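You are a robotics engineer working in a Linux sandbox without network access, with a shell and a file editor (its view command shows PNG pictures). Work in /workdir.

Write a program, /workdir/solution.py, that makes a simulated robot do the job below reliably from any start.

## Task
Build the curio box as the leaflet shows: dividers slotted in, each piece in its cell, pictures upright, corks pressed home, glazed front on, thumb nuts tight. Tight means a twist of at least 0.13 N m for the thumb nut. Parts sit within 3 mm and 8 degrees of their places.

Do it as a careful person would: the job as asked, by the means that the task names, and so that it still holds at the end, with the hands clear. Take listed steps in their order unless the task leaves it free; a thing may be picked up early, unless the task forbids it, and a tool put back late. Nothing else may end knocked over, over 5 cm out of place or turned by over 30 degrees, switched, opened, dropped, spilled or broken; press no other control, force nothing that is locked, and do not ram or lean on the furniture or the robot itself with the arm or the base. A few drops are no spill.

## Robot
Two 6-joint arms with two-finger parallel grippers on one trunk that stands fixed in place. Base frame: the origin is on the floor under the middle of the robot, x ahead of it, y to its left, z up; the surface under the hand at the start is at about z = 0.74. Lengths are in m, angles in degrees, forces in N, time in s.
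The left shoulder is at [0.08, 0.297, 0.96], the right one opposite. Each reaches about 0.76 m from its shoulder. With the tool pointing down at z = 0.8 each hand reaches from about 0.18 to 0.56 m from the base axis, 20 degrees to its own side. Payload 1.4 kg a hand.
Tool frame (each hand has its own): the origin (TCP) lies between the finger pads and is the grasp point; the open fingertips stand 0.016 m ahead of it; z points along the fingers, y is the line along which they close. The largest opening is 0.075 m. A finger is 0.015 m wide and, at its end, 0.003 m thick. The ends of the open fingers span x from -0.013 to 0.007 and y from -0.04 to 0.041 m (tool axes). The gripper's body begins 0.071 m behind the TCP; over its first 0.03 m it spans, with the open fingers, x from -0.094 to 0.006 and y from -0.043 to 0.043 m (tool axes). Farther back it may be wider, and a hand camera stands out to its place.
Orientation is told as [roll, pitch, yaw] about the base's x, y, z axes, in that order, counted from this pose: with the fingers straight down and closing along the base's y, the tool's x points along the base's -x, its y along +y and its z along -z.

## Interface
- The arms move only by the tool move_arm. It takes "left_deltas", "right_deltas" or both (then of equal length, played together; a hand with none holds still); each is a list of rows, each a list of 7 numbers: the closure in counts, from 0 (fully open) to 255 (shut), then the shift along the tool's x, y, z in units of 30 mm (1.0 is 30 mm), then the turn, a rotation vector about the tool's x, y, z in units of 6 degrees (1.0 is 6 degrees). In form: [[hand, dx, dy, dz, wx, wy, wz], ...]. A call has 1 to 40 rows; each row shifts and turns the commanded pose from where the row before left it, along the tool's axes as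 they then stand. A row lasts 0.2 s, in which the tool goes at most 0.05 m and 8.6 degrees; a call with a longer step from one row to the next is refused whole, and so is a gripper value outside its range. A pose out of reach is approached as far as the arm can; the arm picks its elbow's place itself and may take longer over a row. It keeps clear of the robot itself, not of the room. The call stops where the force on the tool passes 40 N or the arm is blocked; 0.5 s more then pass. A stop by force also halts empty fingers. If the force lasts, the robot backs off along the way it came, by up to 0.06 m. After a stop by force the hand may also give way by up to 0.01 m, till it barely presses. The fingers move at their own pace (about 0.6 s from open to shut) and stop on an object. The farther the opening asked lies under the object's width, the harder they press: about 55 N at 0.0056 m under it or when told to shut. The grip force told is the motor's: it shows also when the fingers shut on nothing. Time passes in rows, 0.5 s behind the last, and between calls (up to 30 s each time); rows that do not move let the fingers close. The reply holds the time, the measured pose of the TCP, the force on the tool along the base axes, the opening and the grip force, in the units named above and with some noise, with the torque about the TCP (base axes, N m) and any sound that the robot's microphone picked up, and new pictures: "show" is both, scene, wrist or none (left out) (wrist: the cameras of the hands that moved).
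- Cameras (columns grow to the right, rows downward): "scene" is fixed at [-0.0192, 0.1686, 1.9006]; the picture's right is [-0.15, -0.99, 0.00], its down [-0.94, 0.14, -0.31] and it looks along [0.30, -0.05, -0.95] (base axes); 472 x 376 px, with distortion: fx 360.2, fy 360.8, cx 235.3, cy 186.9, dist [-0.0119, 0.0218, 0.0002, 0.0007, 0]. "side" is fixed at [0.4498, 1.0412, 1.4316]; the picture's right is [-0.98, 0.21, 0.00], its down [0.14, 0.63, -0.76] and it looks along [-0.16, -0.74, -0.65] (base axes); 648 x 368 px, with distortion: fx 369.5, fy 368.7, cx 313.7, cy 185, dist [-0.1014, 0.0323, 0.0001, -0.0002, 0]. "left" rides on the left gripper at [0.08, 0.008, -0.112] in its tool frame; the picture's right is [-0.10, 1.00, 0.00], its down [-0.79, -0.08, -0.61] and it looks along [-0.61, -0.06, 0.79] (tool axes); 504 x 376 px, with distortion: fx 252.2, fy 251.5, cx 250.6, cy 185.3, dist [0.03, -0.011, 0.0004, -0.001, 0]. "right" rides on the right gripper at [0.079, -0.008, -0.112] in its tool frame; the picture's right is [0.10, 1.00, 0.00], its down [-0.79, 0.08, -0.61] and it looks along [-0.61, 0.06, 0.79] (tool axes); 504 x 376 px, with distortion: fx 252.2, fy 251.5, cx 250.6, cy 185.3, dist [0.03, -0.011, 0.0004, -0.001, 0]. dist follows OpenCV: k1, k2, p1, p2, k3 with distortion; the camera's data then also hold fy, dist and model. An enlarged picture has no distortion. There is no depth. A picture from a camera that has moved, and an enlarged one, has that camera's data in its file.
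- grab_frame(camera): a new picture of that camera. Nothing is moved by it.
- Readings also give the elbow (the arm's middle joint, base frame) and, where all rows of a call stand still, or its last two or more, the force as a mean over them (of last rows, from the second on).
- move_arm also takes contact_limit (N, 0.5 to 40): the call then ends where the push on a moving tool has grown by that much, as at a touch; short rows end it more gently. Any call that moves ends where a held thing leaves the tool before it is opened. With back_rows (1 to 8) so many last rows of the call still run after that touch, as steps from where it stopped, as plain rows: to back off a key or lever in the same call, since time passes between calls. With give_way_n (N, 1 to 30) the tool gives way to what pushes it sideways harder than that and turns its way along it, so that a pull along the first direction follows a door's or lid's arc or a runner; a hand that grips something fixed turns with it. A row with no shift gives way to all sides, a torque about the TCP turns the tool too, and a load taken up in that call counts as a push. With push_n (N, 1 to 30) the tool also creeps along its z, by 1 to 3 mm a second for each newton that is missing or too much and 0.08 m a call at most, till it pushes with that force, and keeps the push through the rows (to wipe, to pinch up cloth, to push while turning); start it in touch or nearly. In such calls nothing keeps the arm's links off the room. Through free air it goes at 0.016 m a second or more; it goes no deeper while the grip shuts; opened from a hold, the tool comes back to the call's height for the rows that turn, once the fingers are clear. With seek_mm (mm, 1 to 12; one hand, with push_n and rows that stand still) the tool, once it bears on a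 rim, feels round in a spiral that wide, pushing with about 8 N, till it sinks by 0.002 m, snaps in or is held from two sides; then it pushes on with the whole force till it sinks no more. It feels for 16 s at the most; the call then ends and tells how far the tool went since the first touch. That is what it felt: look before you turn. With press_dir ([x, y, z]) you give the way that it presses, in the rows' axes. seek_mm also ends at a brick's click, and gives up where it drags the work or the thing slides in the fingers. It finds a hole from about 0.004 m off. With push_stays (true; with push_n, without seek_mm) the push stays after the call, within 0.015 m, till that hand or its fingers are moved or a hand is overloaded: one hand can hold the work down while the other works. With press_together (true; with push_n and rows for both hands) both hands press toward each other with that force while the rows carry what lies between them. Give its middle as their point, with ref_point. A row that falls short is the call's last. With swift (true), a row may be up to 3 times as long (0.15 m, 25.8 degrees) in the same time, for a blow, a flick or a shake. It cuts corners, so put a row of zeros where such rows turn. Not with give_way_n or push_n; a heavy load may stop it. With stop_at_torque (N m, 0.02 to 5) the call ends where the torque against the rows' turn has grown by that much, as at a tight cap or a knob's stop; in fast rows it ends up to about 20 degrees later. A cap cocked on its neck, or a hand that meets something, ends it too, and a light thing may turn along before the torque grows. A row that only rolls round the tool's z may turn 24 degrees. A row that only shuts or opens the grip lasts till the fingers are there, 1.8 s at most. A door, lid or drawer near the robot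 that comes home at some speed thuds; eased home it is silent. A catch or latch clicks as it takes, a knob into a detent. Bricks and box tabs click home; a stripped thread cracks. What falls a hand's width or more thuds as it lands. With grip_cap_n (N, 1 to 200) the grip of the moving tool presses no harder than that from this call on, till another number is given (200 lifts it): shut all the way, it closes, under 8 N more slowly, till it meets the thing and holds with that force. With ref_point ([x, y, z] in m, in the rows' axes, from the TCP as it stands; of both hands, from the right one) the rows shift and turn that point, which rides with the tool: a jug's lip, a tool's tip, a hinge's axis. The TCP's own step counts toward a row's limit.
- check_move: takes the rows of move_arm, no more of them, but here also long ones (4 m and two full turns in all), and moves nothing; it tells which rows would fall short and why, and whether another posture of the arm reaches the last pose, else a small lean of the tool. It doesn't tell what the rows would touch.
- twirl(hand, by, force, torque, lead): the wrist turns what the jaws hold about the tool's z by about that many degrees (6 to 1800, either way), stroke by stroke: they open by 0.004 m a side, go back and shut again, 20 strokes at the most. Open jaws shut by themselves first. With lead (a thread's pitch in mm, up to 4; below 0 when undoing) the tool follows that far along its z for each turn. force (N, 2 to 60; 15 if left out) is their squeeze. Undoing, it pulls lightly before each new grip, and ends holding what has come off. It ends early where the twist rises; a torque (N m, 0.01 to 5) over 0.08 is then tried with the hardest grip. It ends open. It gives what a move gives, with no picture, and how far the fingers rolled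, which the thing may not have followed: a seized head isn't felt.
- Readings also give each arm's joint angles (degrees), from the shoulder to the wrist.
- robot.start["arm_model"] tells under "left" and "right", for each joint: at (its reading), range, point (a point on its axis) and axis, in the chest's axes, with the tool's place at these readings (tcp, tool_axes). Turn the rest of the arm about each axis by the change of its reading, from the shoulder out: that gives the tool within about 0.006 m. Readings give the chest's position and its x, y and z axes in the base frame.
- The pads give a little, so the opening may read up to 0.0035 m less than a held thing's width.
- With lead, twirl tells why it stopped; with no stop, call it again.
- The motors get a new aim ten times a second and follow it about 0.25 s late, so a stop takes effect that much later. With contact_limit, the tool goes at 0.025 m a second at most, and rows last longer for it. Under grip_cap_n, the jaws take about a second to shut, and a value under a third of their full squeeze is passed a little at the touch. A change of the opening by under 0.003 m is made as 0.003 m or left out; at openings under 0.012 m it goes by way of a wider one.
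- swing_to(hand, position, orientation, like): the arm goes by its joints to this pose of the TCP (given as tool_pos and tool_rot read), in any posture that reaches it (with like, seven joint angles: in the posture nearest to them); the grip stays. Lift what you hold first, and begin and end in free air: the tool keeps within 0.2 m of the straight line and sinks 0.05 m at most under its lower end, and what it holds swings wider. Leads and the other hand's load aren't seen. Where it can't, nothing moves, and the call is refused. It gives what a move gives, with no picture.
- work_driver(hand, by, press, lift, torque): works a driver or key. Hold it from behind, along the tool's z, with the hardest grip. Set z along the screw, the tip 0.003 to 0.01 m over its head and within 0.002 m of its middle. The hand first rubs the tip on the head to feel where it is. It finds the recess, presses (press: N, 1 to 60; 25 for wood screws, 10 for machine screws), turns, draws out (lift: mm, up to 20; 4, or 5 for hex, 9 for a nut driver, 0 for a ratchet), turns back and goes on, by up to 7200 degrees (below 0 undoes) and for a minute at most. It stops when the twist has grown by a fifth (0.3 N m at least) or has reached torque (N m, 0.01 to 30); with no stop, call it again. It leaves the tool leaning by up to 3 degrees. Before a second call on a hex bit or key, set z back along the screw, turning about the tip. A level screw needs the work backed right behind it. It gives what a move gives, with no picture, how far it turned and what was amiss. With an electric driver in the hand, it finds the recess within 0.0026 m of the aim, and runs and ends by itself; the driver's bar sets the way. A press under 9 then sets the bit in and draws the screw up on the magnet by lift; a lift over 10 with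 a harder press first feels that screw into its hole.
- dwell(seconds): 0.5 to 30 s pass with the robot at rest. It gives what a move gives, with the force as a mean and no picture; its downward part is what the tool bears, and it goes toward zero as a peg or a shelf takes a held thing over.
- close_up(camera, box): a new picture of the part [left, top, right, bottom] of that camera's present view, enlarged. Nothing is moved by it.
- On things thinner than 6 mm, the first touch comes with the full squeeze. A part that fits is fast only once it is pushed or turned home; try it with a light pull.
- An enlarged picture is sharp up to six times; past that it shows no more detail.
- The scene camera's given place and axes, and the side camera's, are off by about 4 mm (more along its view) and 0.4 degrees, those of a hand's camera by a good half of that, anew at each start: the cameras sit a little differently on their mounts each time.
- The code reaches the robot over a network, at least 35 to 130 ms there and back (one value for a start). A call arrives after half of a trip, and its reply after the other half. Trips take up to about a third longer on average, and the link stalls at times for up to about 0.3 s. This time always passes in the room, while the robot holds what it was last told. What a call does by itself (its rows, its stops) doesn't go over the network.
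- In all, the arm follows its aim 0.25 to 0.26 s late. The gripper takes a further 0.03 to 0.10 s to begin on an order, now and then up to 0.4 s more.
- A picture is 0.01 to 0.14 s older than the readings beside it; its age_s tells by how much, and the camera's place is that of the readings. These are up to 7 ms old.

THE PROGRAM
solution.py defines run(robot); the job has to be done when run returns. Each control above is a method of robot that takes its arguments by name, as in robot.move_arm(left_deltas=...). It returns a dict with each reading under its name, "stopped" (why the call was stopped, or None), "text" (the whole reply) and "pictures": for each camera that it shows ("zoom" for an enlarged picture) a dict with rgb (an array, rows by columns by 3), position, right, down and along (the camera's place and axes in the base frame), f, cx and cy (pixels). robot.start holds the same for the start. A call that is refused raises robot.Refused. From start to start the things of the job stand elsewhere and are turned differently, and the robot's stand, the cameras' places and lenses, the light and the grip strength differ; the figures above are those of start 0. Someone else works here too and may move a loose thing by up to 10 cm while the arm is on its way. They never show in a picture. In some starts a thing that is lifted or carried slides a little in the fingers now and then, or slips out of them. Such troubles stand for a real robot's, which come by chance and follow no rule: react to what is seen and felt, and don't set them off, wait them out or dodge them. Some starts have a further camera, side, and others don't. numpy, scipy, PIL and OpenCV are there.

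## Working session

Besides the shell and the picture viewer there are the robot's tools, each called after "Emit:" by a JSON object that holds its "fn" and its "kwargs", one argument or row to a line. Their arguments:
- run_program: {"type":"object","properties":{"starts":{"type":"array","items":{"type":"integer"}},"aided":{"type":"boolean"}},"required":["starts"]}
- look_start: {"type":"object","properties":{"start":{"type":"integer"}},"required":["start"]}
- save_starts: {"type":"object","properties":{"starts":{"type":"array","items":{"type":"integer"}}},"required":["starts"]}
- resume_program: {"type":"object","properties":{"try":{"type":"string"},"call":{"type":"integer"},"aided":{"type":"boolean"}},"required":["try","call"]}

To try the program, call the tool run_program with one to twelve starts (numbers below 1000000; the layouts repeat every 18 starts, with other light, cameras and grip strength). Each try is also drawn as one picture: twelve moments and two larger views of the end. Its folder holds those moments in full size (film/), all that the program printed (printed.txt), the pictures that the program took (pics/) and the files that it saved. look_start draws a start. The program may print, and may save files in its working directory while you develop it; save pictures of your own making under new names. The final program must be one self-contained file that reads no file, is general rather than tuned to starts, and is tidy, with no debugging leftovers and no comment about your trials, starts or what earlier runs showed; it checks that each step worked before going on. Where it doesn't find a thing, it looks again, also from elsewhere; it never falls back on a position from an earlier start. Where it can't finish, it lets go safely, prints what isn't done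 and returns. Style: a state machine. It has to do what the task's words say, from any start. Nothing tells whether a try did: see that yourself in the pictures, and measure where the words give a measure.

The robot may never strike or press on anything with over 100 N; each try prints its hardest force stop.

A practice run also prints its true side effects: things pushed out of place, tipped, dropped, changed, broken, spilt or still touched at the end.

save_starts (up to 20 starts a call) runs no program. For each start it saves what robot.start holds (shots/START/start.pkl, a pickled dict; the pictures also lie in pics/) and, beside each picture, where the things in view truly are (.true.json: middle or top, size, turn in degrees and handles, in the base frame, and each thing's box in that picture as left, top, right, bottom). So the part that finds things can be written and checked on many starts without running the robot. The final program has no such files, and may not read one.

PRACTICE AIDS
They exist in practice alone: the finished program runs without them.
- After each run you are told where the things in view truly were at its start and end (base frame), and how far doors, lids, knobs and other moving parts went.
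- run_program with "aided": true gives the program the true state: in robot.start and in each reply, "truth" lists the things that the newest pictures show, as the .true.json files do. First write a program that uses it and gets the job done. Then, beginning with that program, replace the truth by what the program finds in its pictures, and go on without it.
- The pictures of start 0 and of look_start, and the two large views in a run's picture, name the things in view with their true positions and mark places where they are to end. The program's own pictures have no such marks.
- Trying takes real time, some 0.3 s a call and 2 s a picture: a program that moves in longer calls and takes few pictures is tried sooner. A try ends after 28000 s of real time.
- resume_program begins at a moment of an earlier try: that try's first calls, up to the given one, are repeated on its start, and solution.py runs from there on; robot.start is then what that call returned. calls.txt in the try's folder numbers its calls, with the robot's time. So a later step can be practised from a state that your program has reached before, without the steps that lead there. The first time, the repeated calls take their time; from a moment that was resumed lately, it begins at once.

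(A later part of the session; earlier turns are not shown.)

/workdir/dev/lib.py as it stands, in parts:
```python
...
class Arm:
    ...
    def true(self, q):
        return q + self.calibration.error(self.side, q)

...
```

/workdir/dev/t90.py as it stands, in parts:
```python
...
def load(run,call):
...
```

View /workdir/runs/051_start89/film.png

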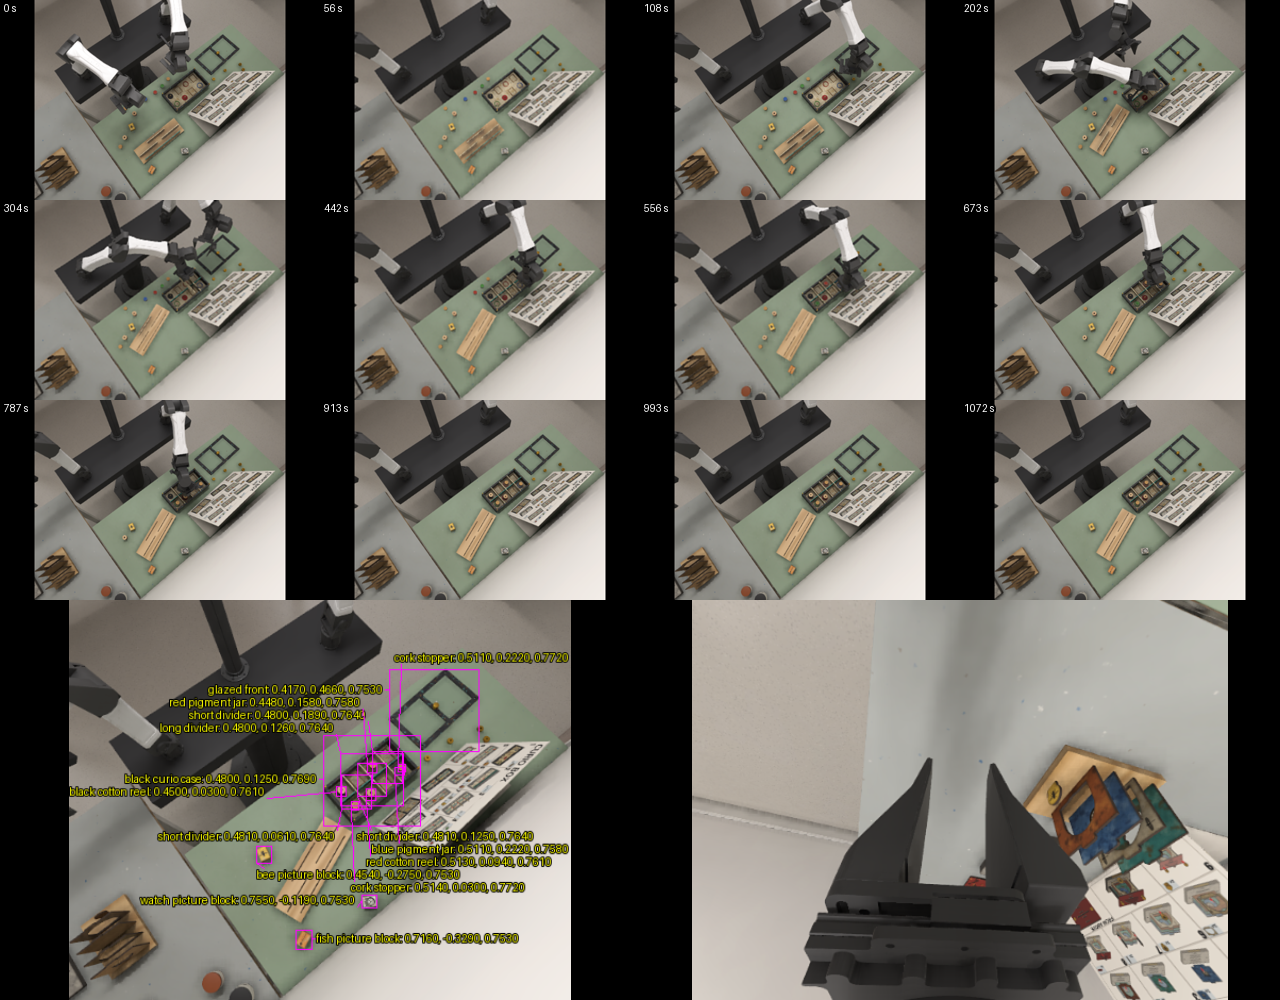

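```bash
cd /workdir && grep -h "^leaflet" runs/04[5-9]_*/log.txt runs/05*_*/log.txt -H | cut -c1-160; cat src/p3_models.py | sed -n 1,113p
```

```text
runs/050_start47/log.txt:leaflet ((0.58 201 [488.8 83.5]) (0.80 148 [491.5 208.3]) (0.80 148 [491.5 208.3]))
runs/050_start54/log.txt:leaflet ((0.68 133 [446.4 172.7]) (0.92 147 [445.9 280.0]) (0.99 135 [445.9 280.1]))
runs/050_start57/log.txt:leaflet ((0.82 186 [590.9 -10.0]) (1.00 175 [588.7 56.7]) (0.72 133 [589.1 78.6]))
runs/050_start58/log.txt:leaflet ((0.50 183 [656.0 78.4]) (0.64 148 [652.8 224.1]) (1.00 95 [652.8 224.3]))
runs/050_start59/log.txt:leaflet ((0.71 133 [597.7 35.2]) (1.00 159 [597.5 145.3]) (1.00 159 [597.5 145.3]))
runs/050_start60/log.txt:leaflet ((0.80 133 [443.1 184.3]) (1.00 94 [442.7 296.0]) (1.00 94 [442.7 296.0]))
runs/050_start61/log.txt:leaflet ((0.59 148 [600.3 170.8]) (0.88 201 [597.6 271.5]) (0.88 201 [597.6 271.5]))
runs/050_start64/log.txt:leaflet ((0.42 186 [481.3 50.8]) (0.73 186 [484.3 169.3]) (0.73 186 [484.3 169.3]))
runs/050_start66/log.txt:leaflet ((0.73 186 [579.3 104.7]) (1.00 186 [580.1 216.1]) (1.00 186 [580.1 216.1]))
runs/050_start67/log.txt:leaflet ((0.59 155 [456.5 31.8]) (1.00 133 [455.9 139.0]) (1.00 133 [455.9 139.0]))
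runs/050_start68/log.txt:leaflet ((0.52 178 [545.6 25.0]) (0.75 178 [545.0 132.3]) (0.75 178 [545.0 132.3]))
runs/050_start69/log.txt:leaflet ((0.68 133 [541.0 28.9]) (0.84 186 [540.9 139.0]) (0.84 184 [540.9 139.0]))
runs/051_start47/log.txt:leaflet ((0.58 201 [488.8 83.5]) (0.81 148 [491.5 208.4]) (0.81 148 [491.5 208.4]))
runs/051_start54/log.txt:leaflet ((0.68 133 [446.4 172.7]) (0.91 149 [445.9 280.0]) (0.94 143 [445.9 280.1]))
runs/051_start57/log.txt:leaflet ((0.79 186 [590.9 -10.0]) (1.00 170 [588.6 56.7]) (0.73 133 [589.1 78.4]))
runs/051_start58/log.txt:leaflet ((0.51 186 [655.9 78.5]) (0.65 148 [652.8 224.1]) (1.00 95 [652.8 224.3]))
runs/051_start67/log.txt:leaflet ((0.59 155 [456.5 31.8]) (1.00 133 [455.9 139.0]) (1.00 133 [455.9 139.0]))
runs/051_start69/log.txt:leaflet ((0.70 133 [541.0 29.0]) (0.84 186 [540.9 139.0]) (0.83 180 [540.9 139.0]))
runs/051_start73/log.txt:leaflet ((0.44 97 [582.0 -31.2]) (0.58 133 [588.6 114.6]) (1.00 133 [590.1 159.5]))
runs/051_start74/log.txt:leaflet ((0.68 133 [503.2 78.8]) (1.00 186 [503.2 188.9]) (1.00 186 [503.2 188.9]))
runs/051_start80/log.txt:leaflet ((0.80 183 [547.3 2.9]) (1.00 186 [545.5 113.3]) (1.00 186 [545.5 113.4]))
runs/051_start81/log.txt:leaflet ((0.72 133 [598.5 -8.9]) (1.00 186 [596.3 100.0]) (1.00 186 [596.3 100.0]))
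runs/051_start88/log.txt:leaflet ((0.59 133 [588.2 -18.6]) (0.55 133 [588.2 122.6]) (1.00 186 [588.5 189.4]))
runs/051_start89/log.txt:leaflet ((0.73 153 [628.1 68.9]) (0.68 201 [592.4 231.3]) (0.61 148 [582.7 260.9]))


# ---------------------------------------------------------------------------------------------
# Models, in millimetres, each with its origin under its middle

MAT, DARK, SHADE, PAPER = (165, 178, 156), (74, 73, 75), (30, 29, 30), (205, 190, 160)
BRASS, FINGER = (205, 160, 60), (58, 58, 60)
PIGMENT = {"blue": (80, 118, 188), "red": (190, 84, 72), "green": (96, 158, 84)}
THREAD = {"red": (160, 45, 50), "black": (55, 52, 58)}
PAINT = {"watch": (197, 189, 182), "bee": (225, 191, 105), "fish": (235, 168, 108)}
DRAWINGS = {
    "watch": "8858567577 5625246374 2222223243 2111112224 1124332115 2357774416 2456865505 "
             "4675458713 4688478713 4577667505 3466656217 5346330068 6643003798 5787778887",
    "bee": "4445689987 4555689986 5545578886 5544346665 5554015665 3334005433 3222003333 "
           "4443114676 4433015575 4433014565 4544444554 5555544444 5555544444 4555544444",
    "fish": "4434237654 3443023665 3343003554 3345435444 3345423444 3454422344 4675322343 "
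            "5775322333 6665322333 8764323333 9853223343 9844213343 7644114344 6433223434"}
CELLS = {"blue jar": (-96, 32), "bee block": (-32, 32), "red reel": (32, 32), "green jar": (96, 32),
         "watch block": (-96, -32), "red jar": (-32, -32), "fish block": (32, -32), "black reel": (96, -32)}
STUDS = [(-131, -67), (131, 67), (131, -67), (-131, 67)]
FLOOR, SEAT_TOP, PEG_TOP, RIM, STUD_TOP = 6.0, 11.0, 28.0, 42.0, 55.5


def dim(colour, share=0.58):
    return tuple(share * np.array(colour))


def slab(x, y, z0, z1, top, side, middle=(0, 0), step=6 * MM):
    return Box((middle[0] - x / 2, middle[1] - y / 2, z0), (middle[0] + x / 2, middle[1] + y / 2, z1), top, side, step)


def fence(outer, inner, z0, z1, top, side, middle=(0, 0)):
    bars = []
    for sign in (-1, 1):
        x, y = np.add(middle, sign * np.add(outer, inner) / 4)
        bars += [slab(outer[0], (outer[1] - inner[1]) / 2, z0, z1, top, side, (middle[0], y)),
                 slab((outer[0] - inner[0]) / 2, outer[1], z0, z1, top, side, (x, middle[1]))]
    return bars


def case_model():
    lining = FLOOR + 0.2
    solids = [slab(253, 125, 1, lining, PAPER, SHADE)] + fence((271, 143), (253, 125), 1, RIM, DARK, SHADE)
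    solids += [Round(x, y, 2.43, RIM, STUD_TOP, BRASS, dim(BRASS, 0.9), count=8) for x, y in STUDS]
    for name, (x, y) in CELLS.items():
        variety, kind = name.split()
        if kind == "jar":
            solids += [Round(x, y, 17.95, lining, SEAT_TOP, PIGMENT[variety], dim(PIGMENT[variety]), bore=14.6)]
        elif kind == "reel":
            solids += [Round(x, y, 17.6, lining, lining + 0.3, THREAD[variety], THREAD[variety]),
                       Round(x, y, 3.42, lining, PEG_TOP - 1, (215, 175, 130), (130, 95, 60), count=8)]
        else:
            solids += fence((38.15, 48.15), (31.25, 41.25), lining, SEAT_TOP, (190, 145, 105), (50, 35, 20), (x, y))
    return solids


@functools.lru_cache(maxsize=None)
def finger_models(width_mm, colour=UNKNOWN, margin=0.0):
    """Both fingers in the tool frame. A section gives z, the near and the far edge's x and the thickness."""
    sections = [(16.3, 5.5, -6, 0.5), (14.3, 7, -7.7, 2), (6, 7, -15.2, 3.6), (-4, 7, -22.4, 5.2), (-14, 7, -29, 7.4),
                (-26, 7, -36.2, 12.5), (-40, 7, -59, 18.3), (-56, 7, -80, 25), (-70, 7, -80, 25)]
    return [Hull([(x, sign * (width_mm / 2 + 0.5 + y), z + margin) for z, near, far, thick in pair
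                  for x in (near + margin, far - margin) for y in (-margin, thick + margin)], colour, 2 * MM)
            for sign in (-1, 1) for pair in zip(sections, sections[1:])]


def jar_model(colour):
    return [Round(0, 0, 12, 1.8, 15, colour, dim(np.add(colour, MAT), 0.33), count=40)]


def reel_model(thread):
    pale = (232, 193, 148)
    return [Round(0, 0, 12.94, 26.9, 30, pale, dim(pale, 0.7), count=40), Round(0, 0, 3.96, 30, 30.02, SHADE, SHADE),
            Round(0, 0, 12.24, 3.1, 26.9, SHADE, dim(thread, 0.65), count=40),
            Round(0, 0, 12.94, 0, 3.1, pale, dim(pale, 0.7), count=40)]


def divider_model(length, slots, half, top, side):
    """A board with slots at these x through its lower (0) or upper (1) half."""
    ends = [-length / 2, *(x + d for x in slots for d in (-1.75, 1.75)), length / 2]
    return ([Box((a, -1.5, 0), (b, 1.5, 35), top, side, 3 * MM) for a, b in zip(ends[::2], ends[1::2])]
            + [slab(3.5, 3, 17.5 * (1 - half), 17.5 * (2 - half), top, side, (x, 0), 20 * MM) for x in slots])


def block_hull(xs, ys, zs, step=12 * MM):
    return Hull(list(itertools.product(xs, ys, zs)), step=step)


PALM = block_hull((-97, 9), (-48, 48), (-101, -64))
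WRIST = block_hull((-90, -10), (-35, 35), (-200, -101))
CAMERA = block_hull((68, 106), (-24, 24), (-142, -102), step=8 * MM)
CASE = case_model()
RACK = [slab(305, 96, 0, 14, (190, 155, 115), (135, 115, 82), step=5 * MM)]
LONG_DIVIDER = divider_model(258, (-64, 0, 64), 1, (100, 160, 148), (55, 108, 100))
SHORT_DIVIDER = divider_model(130, (0,), 0, (240, 225, 192), (165, 147, 118))
RACK_SLOTS = [(258, (0, 34)), (130, (-80, 0)), (130, (80, 0)), (130, (0, -34))]
FULL_RACK = RACK + [slab(length, 3, 5, 40, like[0].top, like[0].side, middle)
                    for (length, middle), like in zip(RACK_SLOTS, [LONG_DIVIDER] + 3 * [SHORT_DIVIDER])]
GLASS = [Round(0, 0, 14, 0, 0.9, PAPER, SHADE, foot=13.45, count=0), Round(0, 0, 14, 0.9, 15.95, PAPER, MAT, count=40),
         Round(0, 0, 10.8, 15.95, 18.45, PAPER, SHADE, foot=14, count=40),
         Round(0, 0, 10.8, 18.45, 23, PAPER, MAT, count=40), Round(0, 0, 9.25, 23, 23.02, SHADE, SHADE, count=40)]
CORK = [Round(0, 0, 11.45, 6.4, 16, (218, 170, 113), (115, 90, 58), count=48), Round(0, 0, 9, 0, 6.4, SHADE, SHADE, count=0)]
NUT = [Round(0, 0, 9.95, 4, 13, BRASS, dim(BRASS, 0.6), count=48), Round(0, 0, 2.75, 13, 13.02, (60, 35, 10), SHADE),
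       Round(0, 0, 6.3, 0, 4, SHADE, SHADE, count=0)]
FRONT = (fence((285, 157), (250, 123), 0, 6, DARK, dim(DARK, 0.8)) + [slab(14, 123, 0, 6, DARK, dim(DARK, 0.8))]
         + [Round(0, 0, 9.8, 15, 27, BRASS, dim(BRASS, 0.7), count=32), Round(0, 0, 5, 6, 15, BRASS, dim(BRASS), count=0)]
         + [Round(x, y, 3.05, 6, 6.05, (10, 10, 10), SHADE, count=12) for x, y in STUDS])
FRONT_PANE = [slab(285, 157, 0, 6, DARK, DARK), Round(0, 0, 10, 6, 27, BRASS, BRASS)]
PLATE = (on_table(0, 0), [block_hull((-120, 168), (-445, 445), (100, 123))])
TABLE = (on_table(0, 0), [Box((-500, -1500, -30), (1500, 1500, 0), MAT, MAT)])
EASEL = [Hull([(x, y, z) for y in (-213, 213) for x, z in ((0, 0), (152, 264), (155, 264), (260, 0))])]
LEAFLET = [Hull([(x, y, z) for y in (-210, 210) for x, z in ((0, 0), (152, 264), (160, 0), (155, 264))],
                (206, 198, 186), 8 * MM)]grep: runs/04[5-9]_*/log.txt: No such file or directory
```

```bash
cd /workdir && cat src/p7_survey.py; ls dev/*.py | tr '\n' ' '
```

```text
# ---------------------------------------------------------------------------------------------
# Finding things on the mat

BENCH = np.array([[0.12, -0.66], [0.88, 0.84]])


def tint(colour, mat=MAT):
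    """How a colour differs from the mat's: two shares of hue and a lesser one of brightness."""
    r, g, b = np.moveaxis(np.log((colour + 25.0) / (np.asarray(mat) + 25.0)), -1, 0)
    return np.stack([r - g, b - g, 0.4 * (r + g + b) / 3], -1).astype(np.float32)


def mat_colour(colours):
    """Of the hues that many of these colours have, the greenest is the mat's."""
    colours = colours[colours.max(-1) > 60]
    if len(colours) < 100:
        return np.array(MAT, float)
    hues = np.clip(np.round(tint(colours)[:, :2] / 0.01), -60, 60).astype(int) + 60
    counts = cv2.GaussianBlur(np.histogram2d(*hues.T, bins=np.arange(122))[0], (0, 0), 1.5)
    modes = np.argwhere((counts == cv2.dilate(counts, np.ones((7, 7)))) & (counts > 0.2 * counts.max()))
    return np.median(colours[norm(hues - modes[modes.sum(1).argmin()]) < 4], axis=0)


class Overview:
    """The tints that one camera sees over a part of the table, as a map in the plane of the small parts."""
    CELL, LEVEL = 1.5 * MM, TABLE_Z + 12 * MM

    def __init__(self, pictures, area, hiding=()):
        self.pictures, self.eye = pictures, pictures[0].pose[:3, 3]
        x, y = np.meshgrid(*(np.arange(low, high, self.CELL) for low, high in area.T), indexing="ij")
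        self.points = np.dstack([x, y, 0 * x + self.LEVEL])
        whole = pictures[0].sample(pictures[0].pixels(self.points))
        self.seen, colour = pictures[0].inside(pictures[0].pixels(self.points)), whole.copy()
        for tile in pictures[1:]:
            pixels = tile.pixels(self.points)
            inside = tile.inside(pixels, 1) & self.seen
            if inside.sum() > 100:
                values = tile.sample(pixels)[inside]
                colour[inside] = values * np.median((whole[inside] + 1) / (values + 1), axis=0)
        self.hide(hiding)
        tints = tint(colour * MAT / mat_colour(colour[self.seen][::5]))
        plain = (self.seen & (norm(tints[..., :2]) < 0.06) & (abs(tints[..., 2]) < 0.2)).astype(np.float32)
        sums = cv2.blur(np.dstack([tints * plain[..., None], plain]), (75, 75))
        self.tints = tints - sums[..., :3] / (sums[..., 3:] + 0.03)
        self.bare = self.seen & (norm(self.tints * [1, 1, 0.4]) < 0.07)

    def outline(self):
        """Points around the mat, which goes on behind the edge of the robot's plate."""
        points = self.points[cv2.erode(self.bare.astype(np.uint8), np.ones((13, 13))) > 0]
        if len(points) < 100:
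            raise Trouble("the mat isn't seen")
        points = np.vstack([points, points[points[:, 0] < 0.24] * [0, 1, 1] + [0.156, 0, 0]])
        return points[ConvexHull(points[:, :2]).vertices]

    def keep_to(self, outline):
        """Leaves out what lies beyond an outline, and returns its inside."""
        inside = cv2.fillConvexPoly(np.zeros(self.seen.shape, np.uint8), self.cell(outline)[:, ::-1].astype(np.int32), 1)
        self.seen &= cv2.dilate(inside, np.ones((13, 13))) > 0
        return inside

    def hide(self, bodies, margin=2):
        """Leaves out what these bodies cover."""
        covered = np.zeros(self.seen.shape, np.uint8)
        for corners in (apply(pose, solid.corners()) for pose, solids in bodies for solid in solids):
            reach = (self.LEVEL - self.eye[2]) / np.minimum(corners[:, 2:] - self.eye[2], -5 * MM)
            cells = self.cell(self.eye + (corners - self.eye) * reach)
            cv2.fillConvexPoly(covered, cv2.convexHull(cells[:, ::-1].astype(np.int32)), 1)
        self.seen = self.seen & (cv2.dilate(covered, np.ones((2 * margin + 1,) * 2)) == 0)

    def cell(self, points):
        return np.round((points[..., :2] - self.points[0, 0, :2]) / self.CELL).astype(int)

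    def share(self, mask, point):
        """How much of a small patch around the point, as the camera sees it, the mask holds."""
        i, j = np.clip(self.cell(self.eye + (point - self.eye) * (self.LEVEL - self.eye[2]) / (point - self.eye)[2]),
                       4, np.subtract(mask.shape, 5))
        return mask[i - 4:i + 5, j - 4:j + 5].mean()

    def render(self, pose, solids, step):
        """The model's tints on a patch of the map, where it covers it, and the patch's first cell."""
        corners = apply(pose, np.vstack([solid.corners() for solid in solids]))
        cells = self.cell(self.eye + (corners - self.eye) * (self.LEVEL - self.eye[2]) / (corners[:, 2:] - self.eye[2]))
        first = cells.min(0) - 3 * step
        x, y = np.meshgrid(*(self.points[0, 0, k] + np.arange(first[k], cells[:, k].max() + 4 * step, step) * self.CELL
                             for k in range(2)), indexing="ij")
        rays = np.c_[x.ravel(), y.ravel(), 0 * x.ravel() + self.LEVEL] - self.eye
        colour = cast([(pose, solids)], self.eye, rays)[0].reshape(*x.shape, 3)
        cover = cv2.dilate(np.isfinite(colour[..., 0]).astype(np.float32), np.ones((5, 5)))
        return cv2.GaussianBlur(np.nan_to_num(tint(colour)), (0, 0), 0.6), cover, first

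    def match(self, pose, solids, reach, step=1):
        """Slides the model up to `reach`. Gives its best likeness to the map, up to 1, and its pose there."""
        (model, cover, first), slide = self.render(pose, solids, step), int(reach / self.CELL / step)
        rows, columns = (first[k] + np.arange(-slide, model.shape[k] + slide) * step for k in range(2))
        i, j = np.ix_(np.clip(rows, 0, self.seen.shape[0] - 1), np.clip(columns, 0, self.seen.shape[1] - 1))
        known = (self.seen[i, j] & (i == rows[:, None]) & (j == columns)).astype(np.float32)
        tints = self.tints[i, j] * known[..., None]
        if solids is LEAFLET:
            tints, model = (known * ~self.bare[i, j])[..., None], np.minimum(norm(model) / 0.1, 1)[..., None]
        common, own, other = (cv2.matchTemplate(a, b, cv2.TM_CCORR) for a, b in (
            (tints, model), (0.3 + 0.7 * known, (model**2).sum(-1)), ((tints**2).sum(-1), cover)))
        likeness = 2 * common / (own + other + 1e-6)
        best = np.array(np.unravel_index(likeness.argmax(), likeness.shape))
        return float(likeness.max()), shifted(pose, np.r_[(best - slide) * step * self.CELL, 0])

    def best(self, poses, solids, reach, step=1):
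        return max((self.match(pose, solids, reach, step) for pose in poses), key=lambda match: match[0])

    def find_large(self, solids, before=None):
        """The likeness and the pose of a large thing. Of its two ways round, it keeps the one that it had `before`."""
        middle, yaw = self.points.mean((0, 1)), 0.0 if before is None else yaw_of(before)
        pose = self.best([on_table(*middle[:2], yaw + wrap(k * 10 * DEG, np.pi)) for k in range(18)], solids, 0.75, 4)[1]
        flips = (0, np.pi) if before is None else (0,)
        pose = self.best([pose @ at(yaw=flip + a * DEG) for flip in flips for a in (-4, 0, 4)], solids, 0.05, 3)[1]
        return self.best([pose @ at(yaw=a * DEG) for a in (-2, -1, 0, 1, 2)], solids, 0.012, 2)

    def find_small(self, models):
        """For each spot on the mat that is as large as a part, the likeness and the pose of each model."""
        foreign = ~self.bare & self.seen
        foreign = cv2.morphologyEx(foreign.astype(np.uint8), cv2.MORPH_CLOSE, np.ones((3, 3)))
        depth = cv2.GaussianBlur(cv2.distanceTransform(foreign, cv2.DIST_L2, 5), (0, 0), 2) * self.CELL
        spots = []
        for i, j in np.argwhere((depth > 3.5 * MM) & (depth == cv2.dilate(depth, np.ones((15, 15))))):
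            here, spot = on_table(*self.points[i, j, :2]), {}
            for name, solids in models.items():
                spot[name] = self.match(here, solids, 12 * MM)
                if "block" in name and depth[i, j] > 7 * MM and spot[name][0] > 0.4:
                    pose = self.best([spot[name][1] @ at(yaw=a) for a in ROUND[:12]], solids, 5 * MM)[1]
                    likeness, pose = self.best([pose @ at(yaw=a * DEG) for a in range(-6, 7, 3)], solids, 3 * MM)
                    tile = min(self.pictures[1:] or self.pictures, key=lambda tile: np.abs(tile.pixels(pose[:3, 3]) / tile.size - 0.5).max())
                    drawn, pose = read_block(tile, pose, name)
                    spot[name] = likeness - 0.17 * (drawn < 0.62), pose
                elif "block" in name:
                    spot[name] = 0.0, here
            spots.append((*max(spot.values(), key=lambda match: match[0]), spot))
        spots.sort(key=lambda spot: -spot[0])
        return [spot for k, (likeness, pose, spot) in enumerate(spots)
                if likeness > 0.55 and all(gap_xy(pose, better[1]) > 19 * MM for better in spots[:k])]


def scan(robot, camera, whole, area):
    """A fixed camera's picture, followed by close-ups that cover the area at about a pixel a millimetre."""
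    x, y = np.meshgrid(*(np.arange(low, high, 0.02) for low, high in area.T))
    points = np.c_[x.ravel(), y.ravel(), 0 * x.ravel() + TABLE_Z]
    pixels = whole.pixels(points)
    pixels = pixels[whole.inside(pixels)]
    size = whole.size / np.clip(norm(points.mean(0) - whole.pose[:3, 3]) / whole.focal[0] / MM, 1, 6)
    pictures = [whole]
    if len(pixels):
        low, span = pixels.min(0), np.ptp(pixels, axis=0)
        counts = np.maximum(np.ceil(span / (0.92 * size)), 1)
        for index in np.unique(np.minimum((pixels - low) // ((span + 1) / counts), counts - 1), axis=0):
            corner = np.clip(low + (index + 0.5) * span / counts - size / 2, 0, whole.size - size)
            pictures.append(enlarged(robot, camera, whole, corner, corner + size))
    return pictures


def read_block(picture, pose, name, reach=5, turns=(-6, 0, 6)):
    """Finds the drawing on a block's top within `reach` steps of 1.25 mm, any side up and at these further turns (degrees).
    Gives how well it matches at best, and the block's pose for that."""
    drawing = np.array([[float(digit) for digit in row] for row in DRAWINGS[name.split()[0]].split()], np.float32)
    drawing = cv2.resize(drawing, None, fx=2, fy=2, interpolation=cv2.INTER_CUBIC)
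    x, y = np.meshgrid(np.arange(-9.5 - reach, 10 + reach) * 1.25, np.arange(13.5 + reach, -14 - reach, -1) * 1.25)
    options = []
    for turn in np.add.outer([0, 90, 180, 270], turns).ravel() * DEG:
        turned = pose @ at(yaw=turn)
        blue = picture.sample(picture.pixels(apply(turned, np.dstack([x, y, 0 * x + 26]) * MM)))[..., 2]
        likeness = cv2.matchTemplate(cv2.GaussianBlur(blue, (0, 0), 0.7), drawing, cv2.TM_CCOEFF_NORMED)
        row, column = np.unravel_index(likeness.argmax(), likeness.shape)
        options.append((float(likeness.max()), turned @ at((column - reach) * 1.25 * MM, (reach - row) * 1.25 * MM)))
    return max(options, key=lambda option: option[0])


def read_reel(picture, pose):
    """The name of the reel at this pose, by whether its thread is redder than its flange; None if no thread shows."""
    pixels = np.stack(np.meshgrid(*(np.arange(2.0, size - 2, 4) for size in picture.size)), -1)
    flange, _, thread, _ = model = reel_model(THREAD["red"])
    shown = cast([(pose, model)], picture.pose[:3, 3], picture.rays(pixels).reshape(-1, 3))[0].reshape(*pixels.shape[:2], 3)
    masks = [cv2.erode((shown == colour).all(-1).astype(np.uint8), np.ones((2, 2))) > 0 for colour in (thread.side, flange.top)]
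    if masks[0].sum() < 10:
        return None
    colours = [np.median(picture.sample(pixels)[mask], axis=0) + 3 for mask in masks]
    note("  thread", masks[0].sum(), colours, np.log(colours[0][0] / colours[0][1] / colours[1][0] * colours[1][1]))  #D
    return "red reel" if colours[0][0] / colours[0][1] > colours[1][0] / colours[1][1] else "black reel"
dev/ak.py dev/base.py dev/casem.py dev/e1.py dev/e2.py dev/ed.py dev/hooks.py dev/kin.py dev/lib.py dev/names.py dev/pinch.py dev/plot.py dev/replay.py dev/sheet.py dev/show.py dev/sim.py dev/stat.py dev/t1.py dev/t10.py dev/t11.py dev/t12.py dev/t13.py dev/t14.py dev/t15.py dev/t16.py dev/t17.py dev/t18.py dev/t19.py dev/t2.py dev/t20.py dev/t21.py dev/t22.py dev/t23.py dev/t24.py dev/t25.py dev/t26.py dev/t27.py dev/t28.py dev/t29.py dev/t3.py dev/t30.py dev/t31.py dev/t32.py dev/t33.py dev/t34.py dev/t35.py dev/t36.py dev/t37.py dev/t38.py dev/t39.py dev/t4.py dev/t40.py dev/t41.py dev/t42.py dev/t43.py dev/t44.py dev/t45.py dev/t46.py dev/t47.py dev/t48.py dev/t49.py dev/t5.py dev/t50.py dev/t51.py dev/t52.py dev/t53.py dev/t54.py dev/t55.py dev/t56.py dev/t57.py dev/t58.py dev/t59.py dev/t6.py dev/t60.py dev/t61.py dev/t62.py dev/t63.py dev/t64.py dev/t65.py dev/t66.py dev/t67.py dev/t68.py dev/t69.py dev/t7.py dev/t70.py dev/t71.py dev/t72.py dev/t73.py dev/t74.py dev/t75.py dev/t76.py dev/t77.py dev/t78.py dev/t79.py dev/t8.py dev/t80.py dev/t81.py dev/t82.py dev/t83.py dev/t84.py dev/t85.py dev/t86.py dev/t87.py dev/t88.py dev/t89.py dev/t9.py dev/t90.py dev/t91.py dev/t92.py dev/td.py dev/tools.py dev/tr.py dev/vis.py dev/x1.py dev/x2.py 
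```

```bash
cd /workdir && cat dev/t92.py; echo ------; cat dev/replay.py; echo -----; cat dev/hooks.py; ls shots | head -5; ls shots/1000; python3 - <<'E'
import json
d=json.load(open('/workdir/shots/1000/pics/000_scene.true.json')) if False else None
E
ls shots/1000/* | head -20
```

```text
from t90 import *
import io
for run,name,call,close,nx in events(sys.argv[1:]):
    if 'reel' not in name and (run,call)!=('050_start54',570) or not nx: continue
    try: job,arm,p=load(run,call)
    except Exception as e: continue
    z=Picture(picdata(glob.glob(f'/workdir/runs/{run}/pics/{first_pic(run,call):03d}_zoom.png')[0])); z.pose=p.pose@inv(p.told)@z.told
    d=pickle.load(open(nx,'rb')); ref=d['parts'][d['part']]['pose']; DEV['log']=io.StringIO()
    if 'reel' not in name:
        reel=next(q for q in job.bench.parts if q.kind=='reel'); ref=job.bench.hover_fit(arm,p,reel,levelled(ref)).pose
    print(run[-7:],name,read_reel(z,ref),DEV['log'].getvalue().strip())
------
from tools import *
from PIL import Image
def picdata(f):
    d=json.load(open(f[:-4]+'.json')); d['rgb']=np.array(Image.open(f).convert('RGB')); return d
class Replay:
    def __init__(s,run,first=1):
        s.start=pickle.load(open('/workdir/shots/0/start.pkl','rb')); s.files=[f for f in sorted(glob.glob(f'/workdir/runs/{run}/pics/*.png'),key=lambda f:int(os.path.basename(f).split('_')[0])) if int(os.path.basename(f).split('_')[0])>=first]
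    def grab_frame(s,camera):
        f=s.files.pop(0); assert camera in f,f; return {'pictures':{camera:picdata(f)}}
    def close_up(s,camera,box):
        f=s.files.pop(0); assert 'zoom' in f,f; return {'pictures':{'zoom':picdata(f)}}
def surveyed(run,first=1):
    job=Job(Replay(run,first)); DEV['job']=job; DEV['log']=sys.stdout
    for a in job.arms: a.q=inverse(a.side,frame(pointing(np.sign(SHOULDER[a.side][1])*80*DEG,0),(.1,np.sign(SHOULDER[a.side][1])*.55,1)))
    return job
-----


# ---- development hooks (never in the final program)
import os, re, pickle, time, traceback, json, resource
np.set_printoptions(precision=1, suppress=True, linewidth=400)
DEV = dict(log=None, n=0, t=0.0, kept=0, truth={}, job=None, state='')
def _fmt(a):
    if isinstance(a, np.ndarray) and a.shape == (4, 4):
        v = untwist(a); return '[' + ' '.join(f'{x:.1f}' for x in v[:3] / MM) + ' | ' + ' '.join(f'{x:.1f}' for x in v[3:] / DEG) + ']'
    if isinstance(a, np.ndarray):
        return '[' + ' '.join(f'{x:.1f}' for x in a.ravel()) + ']'
    if isinstance(a, (float, np.floating)): return f'{a:.2f}'
    if isinstance(a, (tuple, list)): return '(' + ' '.join(map(_fmt, a)) + ')'
    if isinstance(a, dict): return '{' + ', '.join(f'{k}: {_fmt(v)}' for k, v in a.items()) + '}'
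    return str(a)
def note(*a):
    if DEV['log'] is None: DEV['log'] = open('log.txt', 'w', 1)
    print(' '.join(map(_fmt, a)), file=DEV['log'])
def keep(tag, picture, fit=None, scenery=None, when=True):
    if not (when or CONFIG.get('all')) or DEV['kept'] > CONFIG.get('max', 250): return
    os.makedirs('k', exist_ok=True); DEV['kept'] += 1; name = f"k/{DEV['n']:04d}_{tag}"
    im = np.ascontiguousarray(picture.rgb).copy()
    if fit is not None:
        for view in fit.views:
            if view.picture is picture:
                for u, w in zip(picture.pixels(apply(fit.pose, view.points)), getattr(view, 'weight', np.zeros(len(view.points)))):
                    cv2.circle(im, (int(round(u[0] * 8)), int(round(u[1] * 8))), 7, (255, 0, 0) if w > .3 else (0, 0, 255), -1, cv2.LINE_AA, 3)
    cv2.imwrite(name + '.jpg', im[..., ::-1], [cv2.IMWRITE_JPEG_QUALITY, 88])
    job = DEV['job']; d = dict(rgb=cv2.imencode('.png', picture.rgb)[1], pose=picture.pose, told=picture.told, focal=picture.focal, centre=picture.centre,
             job=snapshot(job), fit=fit and dict(pose=fit.pose, start=fit.start, axes=fit.axes, score=fit.score), scenery=[b[0] for b in scenery or ()], truth=DEV['truth'])
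    pickle.dump(d, open(name + '.pkl', 'wb'))
    if when: note('    kept', name)
def true_of(name, near):
    kind = name.split()[-1]; first = name.split()[0]; out = []
    for key, things in DEV['truth'].items():
        if kind in key and (first in key or kind == 'front'): out += things
    case = DEV['truth'].get('black curio case')
    if not out or not case or near is None: return None
    t = min(out, key=lambda t: norm(np.array(t['centre'][:2]) - near[:2, 3])); job = DEV['job']
    yaw = case[0]['yaw'] * DEG; yaw += np.pi * round(wrap(yaw_of(job.bench.case) - yaw) / np.pi)
    C = on_table(*case[0]['centre'][:2], yaw)
    return apply(inv(C), t['centre']) / MM, 'tilt', t.get('tilt'), 'yaw', wrap(t['yaw'] * DEG - yaw) / DEG, t.get('foot_top_z'), 'case', inv(job.bench.case) @ C
def true_at(name, near, robot):
    robot.grab_frame(camera=DEV['job'].route.arm.side); kind = name.split()[-1]; first = name.split()[0]
    out = [t for key, things in DEV['truth'].items() if kind in key and first in key for t in things]
    if not out: return None
    t = min(out, key=lambda t: norm(np.array(t['centre'][:2]) - near[:2, 3])); return np.array(t['centre']) / MM, t.get('tilt'), t['yaw']
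def true_rack(robot):
    robot.grab_frame(camera=DEV['job'].route.arm.side)
    return [(np.array(t['centre']) / MM - [0, 0, 740], t.get('tilt')) for key, things in DEV['truth'].items() if 'divider' in key or 'rack' in key for t in things if t['centre'][1] < -.05]
class Logged:
    def __init__(s, r):
        s.r = r; s.start = r.start; s.Refused = r.Refused; s.see(r.start)
        if r.start['time'] > 0: s.start = {**pickle.load(open('/workdir/shots/0/start.pkl', 'rb')), 'time': r.start['time']}
    def see(s, reply):
        DEV['t'] = reply.get('time', DEV['t']); T = {}
        for t in reply.get('truth') or []: T.setdefault(t['name'], []).append(t)
        DEV['truth'] = {**DEV['truth'], **T}
        for line in (reply.get('text') or '').split('\n') if 'time' in reply and DEV['n'] else ():
            if line and not line.startswith(('left_', 'right_', 'chest', 'time:', 'picture', 'truth', 'Picture', 'stops so far')) and 'allow a turn' not in line: note('    TEXT', DEV['n'], line[:260])
    def __getattr__(s, k):
        f = getattr(s.r, k)
        def g(**kw):
            DEV['n'] += 1; reply = f(**kw); s.see(reply)
            for side in SIDES:
                if side + '_deltas' in kw and k == 'move_arm':
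                    if 'calls' not in DEV: DEV['calls'] = open('moves.txt', 'w', 1)
                    arm = DEV['job'] and DEV['job'].arms[side == 'right']; rows = kw[side + '_deltas']; p = np.array(reply[side + '_tool_pos'])
                    print(DEV['n'], side[0], len(rows), f"c{rows[-1][0]:.0f}", kw.get('grip_cap_n', ''), 'p', _fmt(p / MM - [0, 0, 740]), 'lag', arm and _fmt((arm.command[:3, 3] - p) / MM + 1e-9), 'q', _fmt(np.array(reply[side + '_joint angles'])),
                          'F', _fmt(np.array(reply[side + '_ft_force'])), f"w {reply[side + '_width'] / MM:.1f} {reply[side + '_finger_force']}", file=DEV['calls'])
            return reply
        return g
def snapshot(job):
    b = job.bench; r = job.route
    return dict(n=DEV['n'], cal=dict(job.calibration.__dict__), bench={k: v for k, v in b.__dict__.items() if k not in ('robot', 'parts')},
                parts=[{k: v for k, v in p.__dict__.items() if k in PART_KEYS} for p in b.parts],
                arms=[{k: v for k, v in a.__dict__.items() if k not in ('robot', 'calibration', 'reply')} for a in job.arms],
                job={k: v for k, v in job.__dict__.items() if isinstance(v, (bool, int, float, np.ndarray, type(None))) and k != 'route'},
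                part=b.parts.index(job.part), route=r and {**r._asdict(), 'arm': job.arms.index(r.arm)}, state=DEV['state'])
PART_KEYS = ('pose', 'placed', 'done', 'tries', 'goal')
def restore(job, d):
    job.calibration.__dict__.update(d['cal']); job.bench.__dict__.update(d['bench']); job.__dict__.update(d['job'])
    for p, v in zip(job.bench.parts, d['parts']): p.__dict__.update(v)
    for a, v in zip(job.arms, d['arms']): a.__dict__.update(v)
    job.part = job.bench.parts[d['part']]; job.route = d['route'] and Route(**{**d['route'], 'arm': job.arms[d['route']['arm']]})
try: CONFIG = json.load(open('/workdir/dev/config.json'))
except Exception: CONFIG = {}
def start_number():
    m = re.search(r'start(\d+)', os.getcwd()); return m.group(1) if m else ''
def resumed(job, state):
    DEV['job'] = job
    if job.robot.start['time'] > 0:
        d = pickle.load(open(CONFIG['resume'], 'rb')); restore(job, d); DEV['n'] = d['n']; state = getattr(job, d['state'])
        for p in job.bench.parts: p.tries = 0
    return state
def entered(job, state):
    DEV['state'] = state.__name__; only = CONFIG.get('only', {}).get(start_number()) or CONFIG.get('only', {}).get('all')
    if only and state == job.choose:
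        for p in job.bench.parts:
            if not any(w in p.name for w in only): p.done = True
    note(f"== {state.__name__} {job.part.name} call {DEV['n']} t {DEV['t']:.0f} cpu {time.process_time():.0f} mem {resource.getrusage(resource.RUSAGE_SELF).ru_maxrss // 1024}")
    os.makedirs('ck', exist_ok=True); pickle.dump(snapshot(job), open(f"ck/{DEV['n']:04d}_{state.__name__}.pkl", 'wb'))
    if DEV['t'] > CONFIG.get('until', 1e9) and state != job.finish: raise SystemExit
def crashed(job):
    note('CRASH', traceback.format_exc()); print('CRASH', traceback.format_exc()[-300:]); DEV['crashes'] = DEV.get('crashes', 0) + 1
    return job.recover if DEV['crashes'] < 2 else None
0
1
10
1000
1001
pics
start.pkl
shots/1000/start.pkl

shots/1000/pics:
000_left.json
000_left.png
000_left.true.json
000_right.json
000_right.png
000_right.true.json
000_scene.json
000_scene.png
000_scene.true.json
000_side.json
000_side.png
000_side.true.json
```

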